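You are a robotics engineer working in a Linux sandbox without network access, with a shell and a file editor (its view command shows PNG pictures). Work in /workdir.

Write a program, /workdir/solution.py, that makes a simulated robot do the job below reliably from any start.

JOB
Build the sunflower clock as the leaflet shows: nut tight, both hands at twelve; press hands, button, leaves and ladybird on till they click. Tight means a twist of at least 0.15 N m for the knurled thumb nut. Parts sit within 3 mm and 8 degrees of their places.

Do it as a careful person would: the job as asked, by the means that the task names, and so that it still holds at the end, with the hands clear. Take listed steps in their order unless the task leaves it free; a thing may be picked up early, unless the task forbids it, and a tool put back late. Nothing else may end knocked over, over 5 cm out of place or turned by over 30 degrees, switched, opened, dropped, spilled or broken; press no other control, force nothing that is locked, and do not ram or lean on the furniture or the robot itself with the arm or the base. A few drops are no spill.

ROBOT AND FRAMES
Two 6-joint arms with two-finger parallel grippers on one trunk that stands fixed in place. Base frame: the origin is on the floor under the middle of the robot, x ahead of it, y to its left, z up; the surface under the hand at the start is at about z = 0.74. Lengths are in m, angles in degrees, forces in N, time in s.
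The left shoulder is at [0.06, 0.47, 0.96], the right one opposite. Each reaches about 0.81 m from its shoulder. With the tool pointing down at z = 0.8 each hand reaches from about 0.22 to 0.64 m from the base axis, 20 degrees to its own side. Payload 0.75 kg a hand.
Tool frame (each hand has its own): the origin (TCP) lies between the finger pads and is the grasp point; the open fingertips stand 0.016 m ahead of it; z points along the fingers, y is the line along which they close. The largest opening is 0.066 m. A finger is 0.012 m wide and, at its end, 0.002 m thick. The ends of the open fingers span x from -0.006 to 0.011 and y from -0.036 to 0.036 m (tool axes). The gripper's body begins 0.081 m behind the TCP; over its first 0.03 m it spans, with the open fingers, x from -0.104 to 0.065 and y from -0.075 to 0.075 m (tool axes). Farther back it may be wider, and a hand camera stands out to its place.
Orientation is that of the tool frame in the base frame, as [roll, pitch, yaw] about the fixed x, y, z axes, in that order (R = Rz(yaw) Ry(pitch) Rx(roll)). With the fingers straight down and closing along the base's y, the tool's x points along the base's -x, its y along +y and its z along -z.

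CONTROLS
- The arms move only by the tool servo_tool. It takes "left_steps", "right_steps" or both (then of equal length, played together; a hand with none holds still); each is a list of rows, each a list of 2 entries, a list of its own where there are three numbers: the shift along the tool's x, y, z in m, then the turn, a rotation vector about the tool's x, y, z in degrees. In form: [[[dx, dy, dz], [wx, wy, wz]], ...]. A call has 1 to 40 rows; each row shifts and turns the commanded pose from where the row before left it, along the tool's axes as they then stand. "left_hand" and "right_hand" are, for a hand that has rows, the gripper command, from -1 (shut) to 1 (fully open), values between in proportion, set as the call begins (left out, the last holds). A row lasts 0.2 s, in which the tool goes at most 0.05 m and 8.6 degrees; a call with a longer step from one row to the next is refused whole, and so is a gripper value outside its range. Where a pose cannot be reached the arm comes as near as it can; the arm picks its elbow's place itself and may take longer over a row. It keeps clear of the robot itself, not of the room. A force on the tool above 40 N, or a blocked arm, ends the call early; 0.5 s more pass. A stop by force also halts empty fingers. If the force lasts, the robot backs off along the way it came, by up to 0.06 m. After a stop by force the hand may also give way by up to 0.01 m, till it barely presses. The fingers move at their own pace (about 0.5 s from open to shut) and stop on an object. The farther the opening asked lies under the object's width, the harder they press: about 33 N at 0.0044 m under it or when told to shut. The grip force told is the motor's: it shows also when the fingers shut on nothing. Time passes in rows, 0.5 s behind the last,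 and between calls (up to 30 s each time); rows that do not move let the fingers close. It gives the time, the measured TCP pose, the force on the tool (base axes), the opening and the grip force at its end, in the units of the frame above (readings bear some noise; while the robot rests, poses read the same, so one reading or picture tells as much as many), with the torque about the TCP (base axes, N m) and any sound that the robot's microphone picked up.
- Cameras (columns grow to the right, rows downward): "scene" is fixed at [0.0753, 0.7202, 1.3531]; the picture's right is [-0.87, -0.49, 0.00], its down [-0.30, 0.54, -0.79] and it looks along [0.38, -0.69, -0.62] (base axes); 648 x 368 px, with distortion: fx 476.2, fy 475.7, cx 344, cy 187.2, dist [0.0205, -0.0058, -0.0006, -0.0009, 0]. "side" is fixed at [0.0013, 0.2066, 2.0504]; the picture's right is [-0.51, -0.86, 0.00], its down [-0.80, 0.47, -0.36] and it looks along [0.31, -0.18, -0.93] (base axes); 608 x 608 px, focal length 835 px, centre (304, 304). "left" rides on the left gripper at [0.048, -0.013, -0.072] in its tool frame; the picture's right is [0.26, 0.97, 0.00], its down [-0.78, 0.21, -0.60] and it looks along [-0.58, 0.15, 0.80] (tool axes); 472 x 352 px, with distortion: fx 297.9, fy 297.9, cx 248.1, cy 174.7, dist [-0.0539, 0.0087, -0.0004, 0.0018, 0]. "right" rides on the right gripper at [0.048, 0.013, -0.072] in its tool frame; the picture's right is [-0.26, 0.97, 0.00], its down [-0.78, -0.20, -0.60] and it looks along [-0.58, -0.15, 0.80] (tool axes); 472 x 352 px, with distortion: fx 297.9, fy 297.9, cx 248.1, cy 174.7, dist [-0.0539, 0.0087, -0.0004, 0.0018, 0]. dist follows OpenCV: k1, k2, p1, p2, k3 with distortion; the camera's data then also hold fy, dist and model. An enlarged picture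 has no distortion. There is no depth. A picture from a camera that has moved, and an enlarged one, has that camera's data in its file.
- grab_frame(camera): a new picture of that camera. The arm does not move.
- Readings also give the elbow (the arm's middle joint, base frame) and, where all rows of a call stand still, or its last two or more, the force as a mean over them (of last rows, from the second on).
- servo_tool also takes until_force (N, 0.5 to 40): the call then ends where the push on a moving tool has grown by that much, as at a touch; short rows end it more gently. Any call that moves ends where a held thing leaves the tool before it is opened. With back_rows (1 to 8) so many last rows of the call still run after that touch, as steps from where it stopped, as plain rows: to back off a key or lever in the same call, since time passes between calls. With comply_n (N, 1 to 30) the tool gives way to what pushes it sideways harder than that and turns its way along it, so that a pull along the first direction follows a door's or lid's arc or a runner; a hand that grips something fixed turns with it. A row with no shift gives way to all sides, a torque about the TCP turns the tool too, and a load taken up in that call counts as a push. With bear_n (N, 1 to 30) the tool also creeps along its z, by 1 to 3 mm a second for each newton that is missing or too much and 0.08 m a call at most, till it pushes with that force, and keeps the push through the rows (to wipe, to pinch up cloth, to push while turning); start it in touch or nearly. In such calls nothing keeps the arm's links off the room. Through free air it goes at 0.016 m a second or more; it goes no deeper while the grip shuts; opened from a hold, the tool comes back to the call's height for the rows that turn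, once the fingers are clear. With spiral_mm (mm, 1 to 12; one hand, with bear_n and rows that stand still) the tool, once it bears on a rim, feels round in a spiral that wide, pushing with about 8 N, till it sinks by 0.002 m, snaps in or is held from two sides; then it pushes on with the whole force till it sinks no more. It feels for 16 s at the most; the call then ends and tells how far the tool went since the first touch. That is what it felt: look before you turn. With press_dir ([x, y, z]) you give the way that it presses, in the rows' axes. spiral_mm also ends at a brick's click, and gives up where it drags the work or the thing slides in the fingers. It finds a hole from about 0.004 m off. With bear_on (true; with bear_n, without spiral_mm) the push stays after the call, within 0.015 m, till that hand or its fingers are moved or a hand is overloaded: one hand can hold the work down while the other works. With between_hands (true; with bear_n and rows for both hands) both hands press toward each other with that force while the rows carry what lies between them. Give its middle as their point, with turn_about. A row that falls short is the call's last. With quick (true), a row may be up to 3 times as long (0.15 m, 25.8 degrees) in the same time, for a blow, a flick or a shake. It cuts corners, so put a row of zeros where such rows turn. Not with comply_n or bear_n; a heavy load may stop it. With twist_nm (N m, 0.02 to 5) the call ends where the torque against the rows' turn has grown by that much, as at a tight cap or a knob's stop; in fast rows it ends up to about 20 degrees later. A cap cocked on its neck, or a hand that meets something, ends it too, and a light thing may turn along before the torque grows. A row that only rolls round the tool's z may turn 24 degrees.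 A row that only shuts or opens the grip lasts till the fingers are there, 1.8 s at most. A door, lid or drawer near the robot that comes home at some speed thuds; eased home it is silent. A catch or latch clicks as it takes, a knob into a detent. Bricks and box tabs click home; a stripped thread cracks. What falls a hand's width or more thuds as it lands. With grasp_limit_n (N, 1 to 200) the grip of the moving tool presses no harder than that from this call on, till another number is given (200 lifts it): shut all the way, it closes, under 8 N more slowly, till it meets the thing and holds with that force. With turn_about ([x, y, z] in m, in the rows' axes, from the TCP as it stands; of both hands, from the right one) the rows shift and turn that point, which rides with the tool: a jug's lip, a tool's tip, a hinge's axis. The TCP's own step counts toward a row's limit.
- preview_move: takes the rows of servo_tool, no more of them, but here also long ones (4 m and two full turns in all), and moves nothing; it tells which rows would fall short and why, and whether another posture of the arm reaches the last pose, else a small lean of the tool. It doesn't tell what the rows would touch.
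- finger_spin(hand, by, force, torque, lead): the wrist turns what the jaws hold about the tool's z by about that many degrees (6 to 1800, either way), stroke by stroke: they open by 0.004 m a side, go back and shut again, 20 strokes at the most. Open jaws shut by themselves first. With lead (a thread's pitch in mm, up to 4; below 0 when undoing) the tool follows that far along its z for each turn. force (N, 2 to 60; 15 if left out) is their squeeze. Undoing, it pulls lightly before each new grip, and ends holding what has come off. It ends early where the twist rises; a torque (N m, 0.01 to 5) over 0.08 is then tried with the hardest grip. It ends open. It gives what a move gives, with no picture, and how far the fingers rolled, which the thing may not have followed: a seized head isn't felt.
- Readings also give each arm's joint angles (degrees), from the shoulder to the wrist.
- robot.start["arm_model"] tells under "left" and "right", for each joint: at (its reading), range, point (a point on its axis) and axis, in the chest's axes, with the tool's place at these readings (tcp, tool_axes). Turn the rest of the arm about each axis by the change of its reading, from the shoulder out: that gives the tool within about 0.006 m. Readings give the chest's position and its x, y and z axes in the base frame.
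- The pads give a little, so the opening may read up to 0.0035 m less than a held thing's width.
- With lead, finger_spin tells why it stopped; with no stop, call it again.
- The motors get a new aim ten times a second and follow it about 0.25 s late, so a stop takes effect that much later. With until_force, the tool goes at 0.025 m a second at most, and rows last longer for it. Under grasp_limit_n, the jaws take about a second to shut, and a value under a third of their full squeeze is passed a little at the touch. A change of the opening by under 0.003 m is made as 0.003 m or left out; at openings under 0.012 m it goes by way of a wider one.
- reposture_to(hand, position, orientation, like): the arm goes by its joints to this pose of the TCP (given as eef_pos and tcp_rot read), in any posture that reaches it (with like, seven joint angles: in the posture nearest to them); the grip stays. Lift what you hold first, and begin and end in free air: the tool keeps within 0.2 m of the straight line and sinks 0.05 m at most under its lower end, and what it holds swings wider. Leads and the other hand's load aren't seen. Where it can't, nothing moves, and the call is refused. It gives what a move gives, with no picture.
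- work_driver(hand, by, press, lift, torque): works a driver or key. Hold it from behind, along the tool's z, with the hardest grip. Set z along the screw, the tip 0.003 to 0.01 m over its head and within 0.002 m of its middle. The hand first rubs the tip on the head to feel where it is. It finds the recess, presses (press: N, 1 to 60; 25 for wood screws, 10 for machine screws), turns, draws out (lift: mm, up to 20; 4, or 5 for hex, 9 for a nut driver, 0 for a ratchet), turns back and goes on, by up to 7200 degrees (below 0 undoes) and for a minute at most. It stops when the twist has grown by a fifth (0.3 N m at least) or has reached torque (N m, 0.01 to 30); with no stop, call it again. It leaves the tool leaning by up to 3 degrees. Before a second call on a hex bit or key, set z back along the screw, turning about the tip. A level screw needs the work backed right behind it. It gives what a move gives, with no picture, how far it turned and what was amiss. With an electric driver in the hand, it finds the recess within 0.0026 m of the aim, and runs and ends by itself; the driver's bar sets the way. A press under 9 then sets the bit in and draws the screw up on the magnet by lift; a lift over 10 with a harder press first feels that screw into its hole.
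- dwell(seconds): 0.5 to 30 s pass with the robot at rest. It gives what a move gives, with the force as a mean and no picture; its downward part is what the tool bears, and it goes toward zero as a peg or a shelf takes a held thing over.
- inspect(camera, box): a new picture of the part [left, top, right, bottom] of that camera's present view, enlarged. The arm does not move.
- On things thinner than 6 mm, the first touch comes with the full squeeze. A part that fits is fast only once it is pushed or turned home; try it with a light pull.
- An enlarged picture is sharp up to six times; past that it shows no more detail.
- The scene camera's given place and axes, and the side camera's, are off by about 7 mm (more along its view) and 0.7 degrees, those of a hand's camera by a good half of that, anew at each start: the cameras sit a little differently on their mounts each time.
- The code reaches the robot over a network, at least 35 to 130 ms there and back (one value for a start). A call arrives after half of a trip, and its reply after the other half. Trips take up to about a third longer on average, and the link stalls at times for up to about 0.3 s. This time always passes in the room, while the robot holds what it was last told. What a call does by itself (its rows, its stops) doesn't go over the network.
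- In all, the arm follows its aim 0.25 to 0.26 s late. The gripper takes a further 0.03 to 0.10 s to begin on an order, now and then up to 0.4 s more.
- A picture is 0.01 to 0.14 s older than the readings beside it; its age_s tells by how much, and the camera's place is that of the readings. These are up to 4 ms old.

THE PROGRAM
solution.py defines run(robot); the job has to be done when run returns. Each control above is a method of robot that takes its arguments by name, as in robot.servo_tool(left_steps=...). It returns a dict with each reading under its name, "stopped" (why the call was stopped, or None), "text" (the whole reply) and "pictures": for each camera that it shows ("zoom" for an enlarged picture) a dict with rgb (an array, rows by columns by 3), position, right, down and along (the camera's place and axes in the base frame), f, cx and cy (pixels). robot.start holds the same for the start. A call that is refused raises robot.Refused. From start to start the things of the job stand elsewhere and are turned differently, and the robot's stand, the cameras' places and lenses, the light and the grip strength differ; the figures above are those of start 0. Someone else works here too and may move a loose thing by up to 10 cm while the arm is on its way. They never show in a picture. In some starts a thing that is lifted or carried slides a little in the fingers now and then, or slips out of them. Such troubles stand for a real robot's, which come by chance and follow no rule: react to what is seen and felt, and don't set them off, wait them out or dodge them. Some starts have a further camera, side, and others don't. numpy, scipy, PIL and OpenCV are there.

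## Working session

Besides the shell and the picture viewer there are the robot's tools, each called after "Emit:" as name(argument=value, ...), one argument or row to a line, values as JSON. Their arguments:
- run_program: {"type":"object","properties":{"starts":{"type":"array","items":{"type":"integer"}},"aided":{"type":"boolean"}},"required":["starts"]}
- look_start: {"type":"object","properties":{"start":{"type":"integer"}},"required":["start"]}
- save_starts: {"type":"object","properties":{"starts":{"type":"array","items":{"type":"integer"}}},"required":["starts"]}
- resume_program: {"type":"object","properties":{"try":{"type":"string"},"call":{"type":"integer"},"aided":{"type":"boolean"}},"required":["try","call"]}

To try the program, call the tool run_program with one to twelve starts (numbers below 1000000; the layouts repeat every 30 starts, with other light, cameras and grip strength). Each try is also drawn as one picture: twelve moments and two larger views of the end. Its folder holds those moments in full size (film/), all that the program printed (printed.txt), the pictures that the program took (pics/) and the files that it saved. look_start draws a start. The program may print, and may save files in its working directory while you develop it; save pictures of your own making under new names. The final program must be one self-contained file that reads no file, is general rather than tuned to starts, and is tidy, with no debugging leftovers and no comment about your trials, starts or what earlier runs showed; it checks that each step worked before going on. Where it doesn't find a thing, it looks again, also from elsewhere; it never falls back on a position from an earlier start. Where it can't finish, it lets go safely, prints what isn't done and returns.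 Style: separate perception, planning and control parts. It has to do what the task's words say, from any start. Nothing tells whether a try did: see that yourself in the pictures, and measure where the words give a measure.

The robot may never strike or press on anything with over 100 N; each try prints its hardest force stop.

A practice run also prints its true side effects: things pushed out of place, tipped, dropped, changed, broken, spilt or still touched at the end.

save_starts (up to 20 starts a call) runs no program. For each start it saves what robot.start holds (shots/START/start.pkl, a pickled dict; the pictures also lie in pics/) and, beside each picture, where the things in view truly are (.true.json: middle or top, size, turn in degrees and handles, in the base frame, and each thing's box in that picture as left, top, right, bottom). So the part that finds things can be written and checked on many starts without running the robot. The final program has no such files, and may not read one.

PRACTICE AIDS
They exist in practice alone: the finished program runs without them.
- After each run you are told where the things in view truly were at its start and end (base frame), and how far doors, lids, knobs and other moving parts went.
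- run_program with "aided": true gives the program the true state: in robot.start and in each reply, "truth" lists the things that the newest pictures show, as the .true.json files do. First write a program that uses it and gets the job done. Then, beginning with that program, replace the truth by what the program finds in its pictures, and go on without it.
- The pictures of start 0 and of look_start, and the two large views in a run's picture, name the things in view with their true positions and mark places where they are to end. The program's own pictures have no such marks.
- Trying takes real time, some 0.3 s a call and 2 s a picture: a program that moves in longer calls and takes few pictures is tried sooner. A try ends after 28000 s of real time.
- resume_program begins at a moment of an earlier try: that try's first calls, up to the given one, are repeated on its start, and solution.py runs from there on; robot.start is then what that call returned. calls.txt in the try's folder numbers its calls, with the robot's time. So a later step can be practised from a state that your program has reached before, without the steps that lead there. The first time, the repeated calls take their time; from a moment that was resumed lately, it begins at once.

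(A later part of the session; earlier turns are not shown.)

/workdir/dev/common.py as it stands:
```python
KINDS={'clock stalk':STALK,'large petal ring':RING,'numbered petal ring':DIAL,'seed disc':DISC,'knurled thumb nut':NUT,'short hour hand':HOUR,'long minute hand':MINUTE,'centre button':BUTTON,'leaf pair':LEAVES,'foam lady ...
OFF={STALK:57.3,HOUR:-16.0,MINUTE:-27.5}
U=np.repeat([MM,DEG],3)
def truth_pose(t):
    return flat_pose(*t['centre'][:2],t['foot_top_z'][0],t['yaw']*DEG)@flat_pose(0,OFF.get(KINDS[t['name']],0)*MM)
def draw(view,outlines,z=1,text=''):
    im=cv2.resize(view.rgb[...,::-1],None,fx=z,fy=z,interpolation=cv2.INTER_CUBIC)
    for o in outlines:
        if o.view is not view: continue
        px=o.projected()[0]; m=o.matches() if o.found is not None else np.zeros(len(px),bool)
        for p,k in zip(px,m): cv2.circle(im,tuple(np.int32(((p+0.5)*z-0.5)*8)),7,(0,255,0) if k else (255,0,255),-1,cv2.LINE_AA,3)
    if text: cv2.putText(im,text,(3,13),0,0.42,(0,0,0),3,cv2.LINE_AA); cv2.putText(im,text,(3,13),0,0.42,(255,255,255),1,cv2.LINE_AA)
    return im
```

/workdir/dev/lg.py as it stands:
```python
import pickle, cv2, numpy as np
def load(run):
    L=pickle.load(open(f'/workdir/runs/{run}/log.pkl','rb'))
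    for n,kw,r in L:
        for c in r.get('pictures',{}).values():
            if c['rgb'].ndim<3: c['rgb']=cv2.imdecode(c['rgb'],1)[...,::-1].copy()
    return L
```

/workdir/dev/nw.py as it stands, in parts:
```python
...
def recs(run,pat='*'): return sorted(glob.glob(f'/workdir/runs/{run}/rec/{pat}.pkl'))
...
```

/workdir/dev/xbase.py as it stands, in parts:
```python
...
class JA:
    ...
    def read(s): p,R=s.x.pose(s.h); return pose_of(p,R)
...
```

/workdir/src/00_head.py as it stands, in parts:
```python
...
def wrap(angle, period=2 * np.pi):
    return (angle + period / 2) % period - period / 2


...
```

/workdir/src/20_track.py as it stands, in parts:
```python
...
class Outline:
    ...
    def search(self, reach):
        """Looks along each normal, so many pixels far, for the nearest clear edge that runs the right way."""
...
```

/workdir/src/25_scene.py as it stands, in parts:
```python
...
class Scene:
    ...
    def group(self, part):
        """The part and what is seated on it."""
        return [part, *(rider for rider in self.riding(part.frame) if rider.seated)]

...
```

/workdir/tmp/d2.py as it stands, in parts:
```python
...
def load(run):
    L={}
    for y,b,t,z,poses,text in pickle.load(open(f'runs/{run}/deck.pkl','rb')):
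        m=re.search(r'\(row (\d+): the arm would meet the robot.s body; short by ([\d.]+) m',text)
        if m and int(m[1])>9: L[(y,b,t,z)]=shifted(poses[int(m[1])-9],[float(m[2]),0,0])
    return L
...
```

```bash
cd /workdir; cat src/40_arm.py
```

```text
# =============================================================================
# Control: one arm with its hand and camera
# =============================================================================

def camera_pose(picture):
    return pose_of(picture['position'], nearest_rotation(np.c_[picture['right'], picture['down'], picture['along']]))


class Arm:
    """Moves one hand to true poses.

    Each joint's reading has a bias. With that known, the readings give the anchor of the frame `tool`; fits to the
    pictures correct the rest. The joints also stay behind their command, which is learned from the moves themselves.
    """
    PLAY = np.radians([0.11, 0.9, 0.33, 0.25, 0.25, 0.25])
    SAG = np.radians([0, 1.25, 0.25, 0, 0, 0])
    SPARE = np.radians([[1], [-1]])
    ROW_SHIFT, ROW_TURN, ROWS = 0.04, 7.5 * DEG, 40
    STILL = [[0, 0, 0], [0, 0, 0]]

    def __init__(self, robot, side):
        start = robot.start
        self.robot, self.side = robot, side
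        chest = pose_of(start['chest position'], nearest_rotation(np.array(start['chest axes']).T))
        self.kinematics = Kinematics(start['arm_model'][side], chest)
        lens = start['pictures'][side]
        self.focal, self.centre = lens['f'], np.array([lens['cx'], lens['cy']])
        self.picture_size = np.array(lens['rgb'].shape[1::-1])
        self.joints = self.kinematics.zero
        self.tool = Frame(np.eye(4))
        self.reset(np.zeros(6))
        self.camera = Frame(inverse(self.read_pose(start)) @ camera_pose(lens), self.tool)
        self.fingers = {s: Body([finger_shape(s), finger_root(s)], Frame(np.eye(4), self.tool)) for s in (-1, 1)}
        self.bodies = [Body([PALM], self.tool), *self.fingers.values()]
        self.clicks = 0
        self.note(start)
        self.lead, self.slack = -self.SAG, self.PLAY
        self.command = self.joints + self.lead

    # -- readings ---------------------------------------------------------------------------------------------------

    def read_pose(self, reply):
        angles = reply[f'{self.side}_tcp_rot']
        return pose_of(reply[f'{self.side}_eef_pos'], Rotation.from_euler('xyz', angles, degrees=True).as_matrix())

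    def note(self, reply):
        self.reply = reply
        self.clicks += any('snap' in line or 'click' in line for line in reply['text'].splitlines() if 'heard' in line)
        self.gap = reply[f'{self.side}_finger_gap']
        for side, finger in self.fingers.items():
            finger.frame.local = flat_pose(0, side * self.gap / 2)
        coarse = np.radians(reply[f'{self.side}_joint angles'])[self.kinematics.real]
        self.joints = self.kinematics.solve(self.read_pose(reply), coarse)
        self.tool.local, self.tool.anchor = self.true_pose(self.joints), self.kinematics.pose(self.joints + self.bias)

    def reset(self, bias):
        """Sets the bias and drops the correction, which holds only near the posture in which it was measured."""
        self.bias = bias
        self.tool.local = self.tool.anchor = self.kinematics.pose(self.joints + bias)

    def correction(self):
        return self.tool.local @ inverse(self.tool.anchor)

    def true_pose(self, joints):
        return self.correction() @ self.kinematics.pose(joints + self.bias)

    def joints_for(self, pose, near=None):
        """The joint readings at which the tool truly has that pose, or comes nearest to it."""
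        pose = inverse(self.correction()) @ pose
        near = self.kinematics.rough_posture(pose) if near is None else near + self.bias
        return self.kinematics.solve(pose, near, self.kinematics.limits + self.bias + self.SPARE) - self.bias

    def as_read(self, pose):
        """About how the tool's pose reads when it truly is that one."""
        joints = self.kinematics.rough_posture(pose)
        return self.kinematics.pose(joints - self.bias) @ inverse(self.kinematics.pose(joints)) @ pose

    @property
    def pose(self):
        return self.tool.local

    def picture(self, points=None):
        """A picture, taken at rest, that is enlarged to the given points."""
        self.note(self.robot.dwell(seconds=0.5))
        full = self.picture_size
        corner, size = np.zeros(2), full
        if points is not None:
            local = apply(inverse(self.camera.world()), points)
            pixels = self.centre + self.focal * local[:, :2] / np.maximum(local[:, 2:], 0.01)
            low, high = np.clip([pixels.min(0), pixels.max(0)], 0, full)
            size = full * np.clip(((high - low) / full).max(), 1 / 6, 1)
            corner = np.clip((low + high - size) / 2, 0, full - size)
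        box = [int(round(value)) for value in (*corner, *(corner + size))]
        return View(self.robot.inspect(camera=self.side, box=box)['pictures']['zoom'], self.camera)

    # -- moves ------------------------------------------------------------------------------------------------------

    def rows(self, commands, pace=1.0):
        """The rows that take the command through these joint angles, rounded as the robot does, so that no error adds up."""
        rows, pose = [], self.kinematics.pose(self.command)
        for command in commands:
            step = step_between(pose, self.kinematics.pose(command))
            count = max(norm(step[:3]) / self.ROW_SHIFT, norm(step[3:]) / self.ROW_TURN,
                        np.abs(command - self.command).max() / self.ROW_TURN) / pace
            for joints in np.linspace(self.command, command, int(count) + 2)[1:]:
                step = step_between(pose, self.kinematics.pose(joints))
                rows.append([step[:3].round(4).tolist(), np.degrees(step[3:]).round(2).tolist()])
                pose = nudge(pose, np.r_[rows[-1][0], np.radians(rows[-1][1])])
            self.command = command
        return rows

    def rebase(self, command):
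        """Sets the command anew: rows go on from it, and the robot moves it when it presses or cannot reach."""
        pose, posture = self.kinematics.pose(command), np.array(self.reply[f'{self.side}_joint angles'], float)
        posture[self.kinematics.real] = np.degrees(command)
        angles = Rotation.from_matrix(pose[:3, :3]).as_euler('xyz', degrees=True)
        with contextlib.suppress(self.robot.Refused):
            self.note(self.robot.reposture_to(hand=self.side, position=pose[:3, 3].tolist(),
                                              orientation=angles.tolist(), like=posture.tolist()))
        self.command = command

    def play(self, rows, **options):
        """Plays the rows; returns whether they all ran as given."""
        for first in range(0, len(rows), self.ROWS):
            self.note(self.robot.servo_tool(**{f'{self.side}_steps': rows[first:first + self.ROWS]}, **options))
            if self.reply['stopped']:
                self.command = self.joints
                return False
            if 'out of reach' in self.reply['text']:
                self.rebase(self.joints + self.lead)
                return False
        return True

    def follow(self, path, pace=1.0, free=True, **options):
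        """Goes through these joint angles.

        A joint that is to move is commanded ahead by its slack; one that is not rests in the middle of it. In free
        air, what the joints fall short by is made up for next time.
        """
        commands, before, ways = [], self.joints, np.zeros(6)
        for joints in path:
            moving = np.abs(joints - before) > 0.04 * DEG
            ways, before = np.where(moving, np.sign(joints - before), ways), np.where(moving, joints, before)
            commands.append(joints + self.lead + ways * self.slack)
        ran = self.play(self.rows(commands, pace), **options)
        if ran and free:
            short = np.clip(path[-1] - self.joints, -DEG, DEG)
            self.lead = np.clip(self.lead + self.SAG + 0.4 * short, -0.7 * DEG, 0.7 * DEG) - self.SAG
            self.slack = np.clip(self.slack + 0.12 * short * ways, 0.6 * self.PLAY, 1.5 * self.PLAY)
        return ran

    def line(self, pose, start=None):
        """The joint angles along the straight way to the pose."""
        path = [self.joints if start is None else start]
        origin = self.true_pose(path[0])
        step = step_between(origin, pose)
        for share in np.linspace(0, 1, int(norm(step[:3]) / 0.03) + 2)[1:]:
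            path.append(self.joints_for(nudge(origin, step * share), path[-1]))
        return path[1:]

    def glide(self, pose, pace=1.0, free=True):
        return self.follow(self.line(pose), pace, free)

    # -- fine moves of a point that is given in the tool's frame --------------------------------------------------------

    def levers(self, point):
        """How the point moves with each joint."""
        pose, jacobian = self.kinematics.forward(self.joints + self.bias)
        return jacobian[:3] + np.cross(jacobian[3:].T, pose[:3, :3] @ point).T

    def dip_way(self, point):
        """How the point moves for each metre that the shoulder alone lowers it."""
        lever = self.levers(point)[:, 1]
        return -lever / lever[2]

    def dip(self, point, depth, free=True):
        """Lowers the point by the shoulder alone, which leaves out the scatter of the other joints."""
        self.follow([self.joints - np.eye(6)[1] * depth / self.levers(point)[2, 1]], 0.06, free)

    def wrist_step(self, point, shift):
        """The step of the two wrist joints, which are the finest, that shifts the point sideways."""
        return np.r_[0, 0, 0, np.linalg.solve(self.levers(point)[:2, 3:5], shift[:2]), 0]

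    def settle(self, goal, point, sideways, upward):
        """Brings the point to where the goal has it, within these tolerances, in as many moves as that takes."""
        for count in range(12):
            miss = apply(goal, point) - apply(self.pose, point)
            askew = norm(turn_vector(inverse(goal) @ self.pose)) > (1.5 + 0.2 * count) * DEG
            if askew or norm(miss[:2]) > 4 * MM or abs(miss[2]) > 12 * MM:
                self.glide(goal, 0.25)
            elif abs(miss[2]) > upward:
                self.dip(point, -miss[2])
            elif norm(miss[:2]) > sideways:
                self.follow([self.joints + self.wrist_step(point, miss)])
            else:
                return
            if self.reply['stopped']:
                return

    def feel(self, point, shift, reach, sink):
        """Rubs the point to and fro in a star about a shifted middle, under the push of a dip, till it has sunk."""
        middle, floor = self.command + self.wrist_step(point, shift), apply(self.pose, point)[2] - sink
        for angle in np.array([0, 90, 45, 135]) * DEG:
            step = self.wrist_step(point, reach * heading(angle))
            step += np.sign(step) * self.slack
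            self.play(self.rows([middle + share * step for share in (0, 1, 0, -1, 0)], 0.06))
            if self.reply['stopped'] or apply(self.pose, point)[2] < floor:
                return

    # -- turning, pressing and gripping -------------------------------------------------------------------------------

    def roll_to(self, angle, **options):
        """Rolls the hand to that reading of the last joint, while the wrist keeps the fingertips' middle in place."""
        count = int(abs(angle - self.joints[5]) / (0.97 * self.ROW_TURN)) + 1
        middle, path = apply(self.pose, FINGERTIPS), np.linspace(self.joints, np.r_[self.joints[:5], angle], count + 1)
        path = [joints + self.wrist_step(FINGERTIPS, middle - apply(self.true_pose(joints), FINGERTIPS)) for joints in path]
        self.follow(path[1:], free=False, **options)

    def press(self, force):
        """Presses straight down with that force, and lets up again."""
        lower = self.joints_for(shifted(self.pose, -MM * UP), self.joints)
        way = unit(step_between(self.kinematics.pose(self.joints), self.kinematics.pose(lower))[:3])
        before = self.command
        self.play([self.STILL] * 15, bear_n=force, press_dir=way.tolist())
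        self.rebase(before)

    def set_gap(self, gap):
        self.play([self.STILL] * 2, **{f'{self.side}_hand': float(np.clip(2 * gap / FULL_OPENING - 1, -1, 1))})

    def grip(self, force=200):
        self.play([self.STILL] * 2, **{f'{self.side}_hand': -1.0}, grasp_limit_n=force)
```

```bash
cd /workdir; for r in 76 80; do grep -E 'twist_nm' runs/037_start$r/log.txt | cut -c1-420 | tail -4; done
```

```text
[737]   . servo_ r 38 {'twist_nm': 0.25} t 853.30 F [-2.3, -3.8, -2.8]  M [0.16, -0.2, 0.02] gap 25.50  
[745]   . servo_ r 39 {'twist_nm': 0.25} t 875.70 F [2.7, 2.8, -0.5]  M [-0.24, 0.1, 0.07] gap 25.50  
[755]   . servo_ r 39 {'twist_nm': 0.25} t 901.30 F [-0.7, -1.4, -0.2]  M [0.04, -0.06, -0.09] gap 25.50 STOP stopped in row 22 (right hand): the torque grew by the amount asked; the commanded pose is now the measured one stopped in row 22 (right hand): the torque grew by the amount asked; the commanded pose is now the measured one
[774]   . servo_ r 38 {'twist_nm': 0.25} t 926.80 F [-0.5, -1.5, 0.1]  M [0.02, -0.02, -0.06] gap 25.50 STOP stopped in row 9 (right hand): the torque grew by the amount asked; the commanded pose is now the measured one stopped in row 9 (right hand): the torque grew by the amount asked; the commanded pose is now the measured one
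[836]   . servo_ r 38 {'twist_nm': 0.25} t 937.70 F [-0.9, -2.2, -1.5]  M [0.16, -0.09, 0.07] gap 25.20  
[846]   . servo_ r 39 {'twist_nm': 0.25} t 962.30 F [-0.8, -2.5, -1.8]  M [0.14, -0.11, 0.04] gap 25.20  
[855]   . servo_ r 38 {'twist_nm': 0.25} t 984.90 F [-2.9, -4.8, 1.1]  M [0.12, -0.29, 0.14] gap 25.20  
[866]   . servo_ r 38 {'twist_nm': 0.25} t 1007.30 F [1.8, 2.4, 0.3]  M [-0.14, 0.03, -0.07] gap 25.60 STOP stopped in row 13 (right hand): the torque grew by the amount asked; the commanded pose is now the measured one stopped in row 13 (right hand): the torque grew by the amount asked; the commanded pose is now the measured one
```

```bash
cd /workdir; cat src/35_plan.py
```

```text
# =============================================================================
# Planning: grips, places and ways
# =============================================================================

@dataclass
class Move:
    """One arm takes a part and sets it down at the goal, a pose on the table or on the stalk."""
    cost: float
    arm: object
    pinch: Pinch
    hold: np.ndarray        # the tool's pose in the part's frame
    goal: np.ndarray = None


def hold_of(pinch, tilt):
    """The tool's pose in the part's frame; a tilt leans the camera's side down, which lengthens the reach."""
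    over = flat_pose(*np.array([pinch.x, pinch.y, pinch.z]) * MM, pinch.bearing * DEG)
    lean = pose_of(np.sin(tilt * DEG) * np.array([-4, 0, 5]) * MM, turn((0, tilt * DEG, 0)))
    return over @ lean @ HANGING @ pose_of(-FINGERTIPS)


def opening_for(pinch):
    return (pinch.width + (11 if pinch.width > 45 else 18)) * MM


def footprint(kind, pose):
    return apply(pose, kind.rim)


def bulk(pose):
    """Points spread over the body and the wrist of a hand at that pose."""
    body = itertools.product(np.linspace(-104, 66, 6), np.linspace(-75, 75, 5), (-81, -130))
    return apply(pose, np.array([*body, *box_corners((-40, 40), (-40, 40), (-40, -170, -210))]) * MM)


def deck_gap(pose, opening):
    """How much nearer the robot would let a hand come to its deck, whose edge runs along y."""
    half = np.array([(2, opening / 2 / MM + 4, -26), (-4, 54, -72), (3, 54, -92), (34, 6, -87), (15, 24, -162)]) * MM
    beyond = apply(pose, np.vstack([half, half * [1, -1, 1]]))[:, ::2] - DECK_EDGE
    return (norm(np.maximum(beyond, 0)) + np.minimum(beyond.max(1), 0)).min() - 15 * MM


def clock_footprint(pose, waiting=LADYBIRD):
    """The table that the clock covers by the time that the waiting part is built in."""
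    spread = [kind for kind in (RING, LEAVES) if kind is RING or STEPS.index(kind) < STEPS.index(waiting)]
    return np.vstack([footprint(STALK, pose)] + [footprint(kind, pose @ kind.seat_pose()) for kind in spread])


def room_map(point_sets):
    """For each cell of the table, how far it is from the nearest of the points."""
    free = np.ones(MAP_SHAPE, np.uint8)
    for points in point_sets:
        free[cells_of(points)] = 0
    return cv2.distanceTransform(free, cv2.DIST_L2, 5) * CELL


def shortfall(value, wanted, step):
    return (np.maximum(wanted - value, 0) / step) ** 2


def cheapest(moves):
    return min((move for move in moves if np.isfinite(move.cost)), key=lambda move: move.cost, default=None)


class Planner:
    """Chooses where the clock is built, which hand takes a part and how, and where parts wait.

    It only uses the table within the outline of where the kit lay at first, and takes a leaning card to stand
    right behind that.
    """
    FINGERS = {side: (finger_shape(side), finger_root(side)) for side in (-1, 1)}
    EASY_REACH, FAR_REACH = 0.54, 0.57
    STRANGER_HEIGHTS = (0.02, 0.04, 0.06)
    CLOCK_MARGIN = 16 * MM

    def __init__(self, scene):
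        self.scene, self.arms = scene, scene.arms
        points = np.vstack([footprint(part.kind, part.pose)[:, :2] for part in scene.known()])
        self.area = ConvexHull(points).equations
        ys = np.arange(-0.45, 0.6, 0.015)
        far = self.area[self.area[:, 0] > 0.7]
        xs = (-(np.outer(ys, far[:, 1]) + far[:, 2]) / far[:, 0]).min(1).clip(0.55, points[:, 0].max()) + 0.025
        self.card = np.vstack([np.c_[xs + 0.5 * h, ys, np.full(len(ys), TABLE_Z + h)] for h in np.arange(0, 0.27, 0.02)])
        self.stem_side = 1 if scene.parts[LEAVES].pose[1, 3] >= 0 else -1
        self.site = scene.stalk.pose

    # -- what a pose costs ------------------------------------------------------------------------------------------

    def obstacles(self, without=None, riders=False):
        """Points on all that stands about but one part, and but what rides on that unless asked for."""
        strangers = self.scene.strangers
        columns = [np.c_[strangers, np.full(len(strangers), TABLE_Z + h)] for h in self.STRANGER_HEIGHTS]
        left_out = [without, *(self.scene.riding(without.frame) if without and not riders else ())]
        parts = [footprint(part.kind, part.pose) for part in self.scene.known() if part not in left_out]
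        return np.vstack([self.card, *columns, *parts])

    def clearance(self, arm, pose, opening, obstacles):
        """How far the hand at that pose stays from the obstacles, and its body from the table and the robot's deck."""
        points = apply(inverse(pose), obstacles[norm(obstacles - pose[:3, 3]) < 0.2])
        gaps = [apply(pose, block.corners)[:, 2] - TABLE_Z + 5 * MM for block in (PALM, CAMERA_HOUSING)]
        gaps += [block.distance(points) for block in (PALM, CAMERA_HOUSING)]
        for side, blocks in self.FINGERS.items():
            gaps += [block.distance(points - [0, side * opening / 2, 0]) for block in blocks]
        return min(np.concatenate(gaps).min(), deck_gap(arm.as_read(pose), opening))

    @staticmethod
    def strain(arm, pose):
        """Grows as the arm nears the end of its reach or has to roll its forearm."""
        joints = arm.kinematics.rough_posture(pose) - arm.bias * [0, 1, 1, 0, 0, 0]
        leeway = arm.kinematics.leeway(joints)
        sideways = abs(pose[:3, 2] @ heading(bearing_of(pose[:3, 3] - arm.kinematics.shoulder) + np.pi / 2))
        roll = np.arctan2(sideways, abs(np.sin(joints[4])) + 0.1)
        if leeway < -1 * DEG or roll > 55 * DEG:
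            return np.inf
        return shortfall(leeway, 15 * DEG, 6 * DEG) + shortfall(leeway, 5 * DEG, 2 * DEG) + (roll / (40 * DEG)) ** 2

    def cost(self, arm, pose, opening, obstacles):
        strain = self.strain(arm, pose)
        if np.isinf(strain):
            return strain
        clearance = self.clearance(arm, pose, opening, obstacles)
        return strain + shortfall(clearance, 14 * MM, 8 * MM) + shortfall(clearance, 3 * MM, 2 * MM)

    def grips(self, part, tilts):
        """The ways to take the part, the best first."""
        obstacles, moves = self.obstacles(part, riders=True), []
        probes = footprint(part.kind, part.pose)[::len(part.kind.rim) // 12]
        hiders = [other for other in self.scene.known() if other not in self.scene.group(part)]
        covers = [footprint(rider.kind, rider.frame.local)[:, :2] / MM for rider in self.scene.riding(part.frame)]
        pinches = [p for p in part.kind.pinches if all(norm(cover - (p.x, p.y)).min() > 25 for cover in covers)]
        for arm, pinch, tilt in itertools.product(self.arms, pinches, tilts):
            hold = hold_of(pinch, tilt)
            cost = self.cost(arm, part.pose @ hold, opening_for(pinch), obstacles) + (tilt / 25) ** 2 + pinch.cost
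            if np.isfinite(cost):
                unseen = hidden(probes, apply(part.pose @ hold, arm.camera.local[:3, 3]), hiders).mean()
                moves.append(Move(cost + 4 * unseen, arm, pinch, hold))
        return sorted(moves, key=lambda move: move.cost)

    def transfer(self, part, goals, tilts):
        """The best way to bring the part to one of the goals with a single grip."""
        obstacles, grips, moves = self.obstacles(part), self.grips(part, tilts), []
        for arm in self.arms:
            for grip in [grip for grip in grips if grip.arm is arm][:1 if part.kind.period == 0 else None]:
                moves += [replace(grip, goal=goal, cost=grip.cost + self.cost(
                    arm, goal @ grip.hold, grip.pinch.width * MM + 6 * MM, obstacles)) for goal in goals]
        return cheapest(moves)

    def mounting(self, part):
        """The best way to take the part and put it on the stalk."""
        seat = self.scene.stalk.pose @ part.kind.seat_pose()
        goals = [seat @ flat_pose(0, 0, 0, angle * DEG) for angle in range(0, 360, part.kind.period or 15)]
        return self.transfer(part, goals, (0, 12, 22) if part.kind in (RING, DIAL) else (0,))

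    # -- places on the table ----------------------------------------------------------------------------------------

    def overhang(self, points):
        return (points[..., :2] @ self.area[:, :2].T + self.area[:, 2]).max((-1, -2))

    def waiting(self):
        return [part for part in self.scene.known() if part.loose and part is not self.scene.stalk]

    @staticmethod
    def gap(part, points):
        return look_up(room_map([points]), footprint(part.kind, part.pose)).min()

    def awkwardness(self, pose):
        """Small where both hands reach straight down on the shaft, and the hand on the leaves' side along the stem."""
        reach = max(self.reaches(pose, NUT).values())
        stem = self.stem_side * wrap(yaw_of(pose) - np.pi / 2)
        stem_end = apply(pose, (0, STEM_END.y * MM, 0))
        return (shortfall(-reach, -0.53, 0.02) + (wrap(stem - 103 * DEG) / (7 * DEG)) ** 2
                + shortfall(stem_end[0], 0.28, 0.01))

    def reaches(self, site, kind):
        """How far each arm has to reach for the part's place on a clock that lies there."""
        seat = apply(site, np.array(kind.seat or (0, 0, 0)) * MM)
        return {arm: norm((seat - arm.kinematics.shoulder)[:2]) for arm in self.arms}

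    def stalk_is_handy(self, kind):
        """Whether the stalk lies well for that step. After the nut, one hand's reach is enough."""
        if STEPS.index(kind) > STEPS.index(NUT):
            return min(self.reaches(self.scene.stalk.pose, kind).values()) < self.FAR_REACH
        return self.awkwardness(self.scene.stalk.pose) < 5

    def choose_site(self):
        """Where the stalk is to lie: handy, and with few parts in the way."""
        rooms = {part: room_map([footprint(part.kind, part.pose)]) for part in self.waiting()}
        strangers = room_map([self.scene.strangers])

        def cost(pose):
            moved = sum(1 + (part.radius / 0.05) ** 2 for part, room in rooms.items()
                        if look_up(room, clock_footprint(pose, part.kind)).min() < self.CLOCK_MARGIN)
            return (self.awkwardness(pose) + moved + shortfall(-self.overhang(footprint(STALK, pose)), -5 * MM, 7 * MM)
                    + shortfall(look_up(strangers, clock_footprint(pose)).min(), 0.03, 5 * MM))

        sites = [flat_pose(x, y, TABLE_Z, self.stem_side * stem * DEG + np.pi / 2) for x in np.arange(0.28, 0.395, 0.01)
                 for y in np.arange(-0.05, 0.055, 0.01) for stem in (98, 103, 108)]
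        self.site = min((site for site in sites if self.awkwardness(site) < 1.5), key=cost)

    def builders(self, kind):
        """The arms that reach the part's place on the clock."""
        reaches = self.reaches(self.site, kind)
        return [arm for arm in self.arms if reaches[arm] < max(min(reaches.values()), self.FAR_REACH) + MM]

    def parking(self, part, reserved=(), may_displace=False):
        """The best way to set the part down at a free place, from which it can be built in or is nearer to that."""
        kind, others = part.kind, [other for other in self.scene.known() if other not in self.scene.group(part)]
        small = [other for other in others if may_displace and other.radius < 0.04 and other.loose]
        kept = [footprint(other.kind, other.pose) for other in others if other not in small]
        room = room_map([*kept, self.scene.strangers, *reserved])
        if kind is not STALK:
            room = np.minimum(room, room_map([clock_footprint(self.site, kind)]) - self.CLOCK_MARGIN + 5 * MM)
        small_rooms = [room_map([footprint(other.kind, other.pose)]) for other in small]
        places = np.array([(x, y, TABLE_Z) for x in np.arange(0.2, 0.65, 0.012) for y in np.arange(-0.35, 0.5, 0.012)])
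        places = places[self.overhang(places[:, None]) < 0]
        outline = kind.rim[::max(1, len(kind.rim) // 150)]
        pinched = np.mean([(pinch.x, pinch.y, 0) for pinch in kind.pinches], axis=0) * MM
        wanted = 0.012 if part.radius > 0.05 else 0.028
        grips, obstacles, moves = self.grips(part, (0, 15, 25, 33, 40, 46, 52)), self.obstacles(part), []
        for arm in self.arms:
            shoulder = arm.kinematics.shoulder
            for grip in [grip for grip in grips if grip.arm is arm][:5]:
                for spin in (0,) if kind.period == 0 else (0, -25, 25):
                    yaws = (yaw_of(part.pose) + spin * DEG + np.arctan2(*(places - shoulder).T[1::-1])
                            - bearing_of(part.pose[:3, 3] - shoulder))
                    turns = Rotation.from_rotvec(np.outer(yaws, UP)).as_matrix()
                    points, fingertips, wrists = (places[:, None] + np.einsum('nij,kj->nki', turns, local) for local in (
                        outline, [pinched], [grip.hold[:3, 3] - arm.kinematics.lengths[2] * grip.hold[:3, 2]]))
                    reach = np.min([norm((fingertips[:, 0] - builder.kinematics.shoulder)[:, :2])
                                    for builder in self.builders(kind)], axis=0)
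                    gap = look_up(room, points).min(1)
                    costs = (np.maximum(reach - self.EASY_REACH, 0) / 0.01 + shortfall(gap, wanted, 8 * MM)
                             + np.where(gap < 6 * MM, np.inf, 0) + shortfall(-self.overhang(points), 0, 6 * MM)
                             + sum(2.0 * (look_up(other, points).min(1) < wanted) for other in small_rooms)
                             + shortfall(places[:, 0], 0.285, 0.015) + norm(places - part.pose[:3, 3]) / 0.1)
                    stretch = norm(wrists[:, 0] - shoulder)
                    ranks = costs + shortfall(-stretch, -0.55, 0.015) + shortfall(stretch, 0.3, 0.03)
                    for best in np.argsort(ranks)[:4]:
                        goal = pose_of(places[best], turns[best])
                        cost = self.cost(arm, goal @ grip.hold, opening_for(grip.pinch), obstacles)
                        moves.append(replace(grip, goal=goal, cost=grip.cost + costs[best] + cost))
        return cheapest(moves)

    # -- ways -------------------------------------------------------------------------------------------------------

    def way(self, arm, goal, load=None):
        """Joint angles that go up, across and down to the goal, as low as is clear of everything."""
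        obstacles = np.vstack([self.obstacles(load), *(bulk(other.pose) for other in self.arms if other is not arm)])
        carried = load and Block(apply(load.frame.local, load.hull) / MM)
        low_points = np.vstack([FINGERTIPS[None]] + ([carried.corners] if load else []))

        def raised(pose, height):
            return shifted(pose, UP * max(0, TABLE_Z + height - apply(pose, low_points)[:, 2].min()))

        def clearance(joints):
            pose = arm.true_pose(joints)
            gap = self.clearance(arm, pose, arm.gap, obstacles)
            return min(gap, carried.distance(apply(inverse(pose), obstacles)).min()) if load else gap

        options = []
        for height, timing in itertools.product((0.045, 0.075, 0.135) if load else (0.135,), (1, 0.35, 3)):
            rise, above = arm.line(raised(arm.pose, height)), raised(goal, height)
            first, last = rise[-1], arm.joints_for(above)
            across = []
            for share in np.linspace(0, 1, int(np.abs((last - first) / [1, 1, 2, 3, 3, 3]).max() / (4 * DEG)) + 2)[1:]:
                joints = first + (last - first) * np.r_[[share] * 5, share ** timing]
                pose = arm.true_pose(joints)
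                level = (1 - share) * arm.true_pose(first)[2, 3] + share * above[2, 3]
                across.append(arm.joints_for(shifted(pose, UP * (level - pose[2, 3])), joints))
            gap = min(clearance(joints) for joints in across)
            options.append((min(gap, 15 * MM), -len(options), rise + across + arm.line(goal, across[-1])))
            if gap >= 15 * MM:
                break
        return max(options)[2]

    def lookout(self, arm, target, busy):
        """A pose from which the camera sees the target from the side, clear of the other hand at its busy poses."""
        obstacles = np.vstack([self.obstacles(), *map(bulk, busy)])
        hiders = [body for body in self.scene.hiders() if body not in arm.bodies]
        probes = target + np.c_[circle(0.012, 8), np.zeros(8)]
        options = []
        for swing, distance, dip in itertools.product(range(-45, 46, 15), (0.29, 0.32, 0.35), (20, 28)):
            toward = heading(bearing_of(arm.kinematics.shoulder - target) + swing * DEG)
            rotation = turn(UP * bearing_of(toward)) @ turn((0, 20 * DEG, 0)) @ HANGING[:3, :3]
            camera = target + distance * (np.cos(dip * DEG) * toward + np.sin(dip * DEG) * UP)
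            pose = pose_of(camera - rotation @ (arm.camera.local[:3, 3] * [1, 0, 1]), rotation)
            cramped = shortfall(self.clearance(arm, pose, FULL_OPENING, obstacles), 30 * MM, 10 * MM)
            options.append(Move(self.strain(arm, pose) + cramped + 3 * hidden(probes, camera, hiders).mean()
                                + (swing / 45) ** 2 + (distance - 0.29) / 0.05 + (dip - 20) / 8, arm, None, None, pose))
        return cheapest(options).goal

    @staticmethod
    def viewpoint(arm, x, y, z, inward=0, tilt=-10):
        """A pose that faces ahead or so many degrees inward, with y counted toward the arm's own side."""
        side = np.sign(arm.kinematics.shoulder[1])
        return flat_pose(x, side * y, z, np.pi - side * inward * DEG) @ pose_of(rotation=turn((0, tilt * DEG, 0))) @ HANGING
```

```bash
cd /workdir; cat > tmp/n1.py <<'E'
exec(open('/workdir/dev/nw.py').read())
import re
for run in sys.argv[1:]:
    log=open(f'runs/{run}/log.txt').read().split('\n')
    ev=[(int(re.match(r'\[(\d+)\]',l).group(1)),l) for l in log if 'twist_nm' in l]
    a,b=ev[0][0]-8,ev[-1][0]+40
    out=[]; last=None
    items=[(c,'S'+(re.search(r'row (\d+)',l).group(1) if 'STOP' in l else '-')) for c,l in ev]
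    for p in recs(run):
        c=int(os.path.basename(p)[:4])
        if a<=c<=b:
            t=pickle.load(open(p,'rb'))[3]; n,s=t['knurled thumb nut'],t['clock stalk']
            if n['call']>=c: items.append((c,f"{wrap(n['yaw']-s['yaw'],360):.0f}/{n['foot_top_z'][0]*1e3-740:.1f}"))
    words=[w for c,w in sorted(items)]
    print(run,' '.join(w for k,w in enumerate(words) if k==0 or w!=words[k-1] or w[0]=='S'))
E
python3 tmp/n1.py $(ls runs | grep -E '^03[67]' | grep -v start74)
```

```text
036_start60 -15/61.0 S- 77/60.0 S- 167/60.0 S- -103/59.0 S- -12/59.0 S- 78/58.0 S- 169/58.0 S- -101/57.0 S- -9/56.0 S12 -88/56.0
036_start61 -14/61.0 S- 77/60.0 S- 167/60.0 S- -103/59.0 S- -13/58.0 S- 77/58.0 S- 168/57.0 S- -101/56.0 S- -11/56.0 S19 -134/56.0 S3 -138/56.0
036_start62 90/61.0 S- -179/60.0 S- -88/60.0 S- 4/59.0 S- 96/58.0 S- -172/58.0 S- -76/57.0 S- 18/56.0 S- 110/56.0 S14 22/56.0
036_start63 137/61.0 S- -131/61.0 S- -40/60.0 S- 51/60.0 S- 141/59.0 S- -129/59.0 S- -38/58.0 S- 52/57.0 S- 143/57.0 S11 76/56.0
036_start64 121/61.0 S- -149/60.0 S- -58/60.0 S- 33/59.0 S- 125/58.0 S- -145/58.0 S- -53/57.0 S- 38/57.0 S- 139/56.0 S12 68/56.0
036_start65 -90/61.0 S- 1/60.0 S- 91/60.0 S- -179/59.0 S- -90/58.0 S- -3/58.0 S- 83/57.0 S- 172/56.0 S- -97/56.0 S20 145/56.0 S3 144/56.0
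036_start66 -59/61.0 S- 32/60.0 S- 124/60.0 S- -145/59.0 S- -52/58.0 S- 41/58.0 S- 136/57.0 S- -132/57.0 S- -40/56.0 S12 -116/56.0
036_start67 S- -135/60.0 S- -45/60.0 S- 45/59.0 S- 135/58.0 S- -135/58.0 S- -45/57.0 S- 45/56.0 S- 135/56.0 S15 40/56.0 S3 40/56.0
036_start68 91/61.0 S- -179/60.0 S- -92/60.0 S- -4/59.0 S- 85/58.0 S- 176/58.0 S- -95/57.0 S- -5/56.0 S- 86/56.0 S14 -6/56.0 S3 -14/56.0
036_start69 76/61.0 S- 170/60.0 S- -99/60.0 S- -9/59.0 S- 82/58.0 S- 172/58.0 S- -98/57.0 S- -8/56.0 S- 83/56.0 S26 -61/56.0 S6 -68/56.0
036_start70 -136/61.0 S- -44/60.0 S- 47/60.0 S- 137/59.0 S- -133/58.0 S- -42/58.0 S- 48/57.0 S- 139/56.0 S- -131/56.0 S20 111/56.0 S3 110/56.0
036_start71 -75/61.0 S- 20/61.0 S- 115/60.0 S- -153/60.0 S- -62/59.0 S- 29/59.0 S- 119/58.0 S- -152/58.0 S- -61/57.0 S18 -170/57.0 S3 175/56.0
037_start66 -149/61.0 S- -57/60.0 S- 34/60.0 S- 127/59.0 S- -141/59.0 S- -47/58.0 S- 46/57.0 S- 138/57.0 S- -130/56.0 S12 159/56.0
037_start72 30/61.0 S- 119/60.0 S- -153/60.0 S- -63/59.0 S- 27/59.0 S- 117/58.0 S- -154/57.0 S- -65/57.0 S- 26/56.0 S21 -105/56.0 S3 -105/56.0
037_start73 -31/61.0 S- 60/61.0 S- 150/60.0 S- -120/60.0 S- -30/59.0 S- 60/58.0 S- 151/58.0 S- -119/57.0 S- -27/57.0 S15 -97/56.0
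037_start75 45/61.0 S- 143/60.0 S- -126/60.0 S- -35/59.0 S- 56/58.0 S- 146/58.0 S- -122/57.0 S- -32/57.0 S- 58/56.0 S19 -63/56.0 S3 -68/56.0
037_start76 166/61.0 S- -99/60.0 S- -3/60.0 S- 89/59.0 S- -180/58.0 S- -90/58.0 S- 0/57.0 S- 89/56.0 S- -180/56.0 S22 39/56.0 S9 11/56.0
037_start77 -164/61.0 S- -73/60.0 S- 18/60.0 S- 108/59.0 S- -161/59.0 S- -71/58.0 S- 20/58.0 S- 110/57.0 S- -160/56.0 S10 134/56.0
037_start78 45/61.0 S- 141/60.0 S- -123/60.0 S- -31/59.0 S- 59/58.0 S- 149/58.0 S- -122/57.0 S- -31/56.0 S- 59/56.0 S17 -54/56.0 S3 -68/56.0
037_start79 151/61.0 S- -117/60.0 S- -26/60.0 S- 64/59.0 S- 157/58.0 S- -111/58.0 S- -16/57.0 S- 78/57.0 S- 170/56.0 S30 -36/56.0 S3 -42/56.0
037_start80 -172/61.0 S- -76/60.0 S- 16/60.0 S- 107/59.0 S- -162/58.0 S- -72/58.0 S- 19/57.0 S- 110/57.0 S- -159/56.0 S13 120/56.0
037_start81 76/61.0 S- 169/60.0 S- -100/60.0 S- -10/59.0 S- 80/59.0 S- 170/58.0 S- -99/57.0 S- -9/57.0 S- 82/56.0 S13 0/56.0
037_start82 89/61.0 S- -178/60.0 S- -86/60.0 S- 8/59.0 S- 105/58.0 S- -163/58.0 S- -73/57.0 S- 18/56.0 S- 107/56.0 S23 -44/56.0 S3 -45/56.0
```

```bash
cd /workdir; grep -l -i crack runs/*/log.txt; grep -h -o "heard[^|]*" runs/03[2-7]*/log.txt | sed -E 's/[0-9.]+//g' | sort | uniq -c | sort -rn | head; cat > tmp/n2.py <<'E'
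import pickle,re,glob,numpy as np
for d in sorted(glob.glob('/workdir/runs/03[2367]_*')):
    try: M=pickle.load(open(d+'/moves.pkl','rb'))
    except Exception: continue
    out=[]
    for l in open(d+'/log.txt'):
        if 'twist_nm' in l and 'STOP' in l:
            c=int(re.match(r'\[(\d+)\]',l).group(1)); m=[m for m in M if m['call']==c]
            if m: out.append(f"r{re.search(r'row (\d+)',l).group(1)}:{np.degrees(m[0]['after'][5]-m[0]['before'][5]):.0f}")
    print(d[-11:],*out,end=' | ')
E
python3 tmp/n2.py
```

```text
    204 heard: snap
     10 heard: pop
      3 heard: snap']
      2 heard: thud 
      2 heard: thud
032_start16 r13:74 | 032_start18 r19:122 r3:5 | 032_start20 r14:81 | 032_start21 r13:85 | 032_start23 r15:95 r4:16 | 032_start24 r11:70 | /032_start4 r18:118 r3:3 | /032_start5 | 033_start28 r18:115 r3:4 | 033_start29 r12:77 | 033_start30 | 033_start31 r16:105 r5:21 | 033_start32 r13:82 | 033_start33 | 033_start35 r21:132 r4:18 | 033_start37 r9:59 | 033_start38 r11:73 | 033_start39 r22:147 r3:1 | 033_start53 r16:101 r3:12 | 033_start54 r12:81 | 036_start60 r12:78 | 036_start61 r19:123 r3:8 | 036_start62 r14:87 | 036_start63 r11:67 | 036_start64 r12:73 | 036_start65 r20:118 r3:2 | 036_start66 r12:77 | 036_start67 r15:95 r3:8 | 036_start68 r14:92 r3:9 | 036_start69 r26:178 r6:30 | 036_start70 r20:122 r3:4 | 036_start71 r18:110 r3:16 | 037_start66 r12:71 | 037_start72 r21:131 r3:15 | 037_start73 r15:87 | 037_start74 | 037_start75 r19:121 r3:4 | 037_start76 r22:142 r9:52 | 037_start77 r10:66 | 037_start78 r17:113 r3:12 | 037_start79 r30:208 r3:4 | 037_start80 r13:81 | 037_start81 r13:79 | 037_start82 r23:153 r3:6 | 
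```

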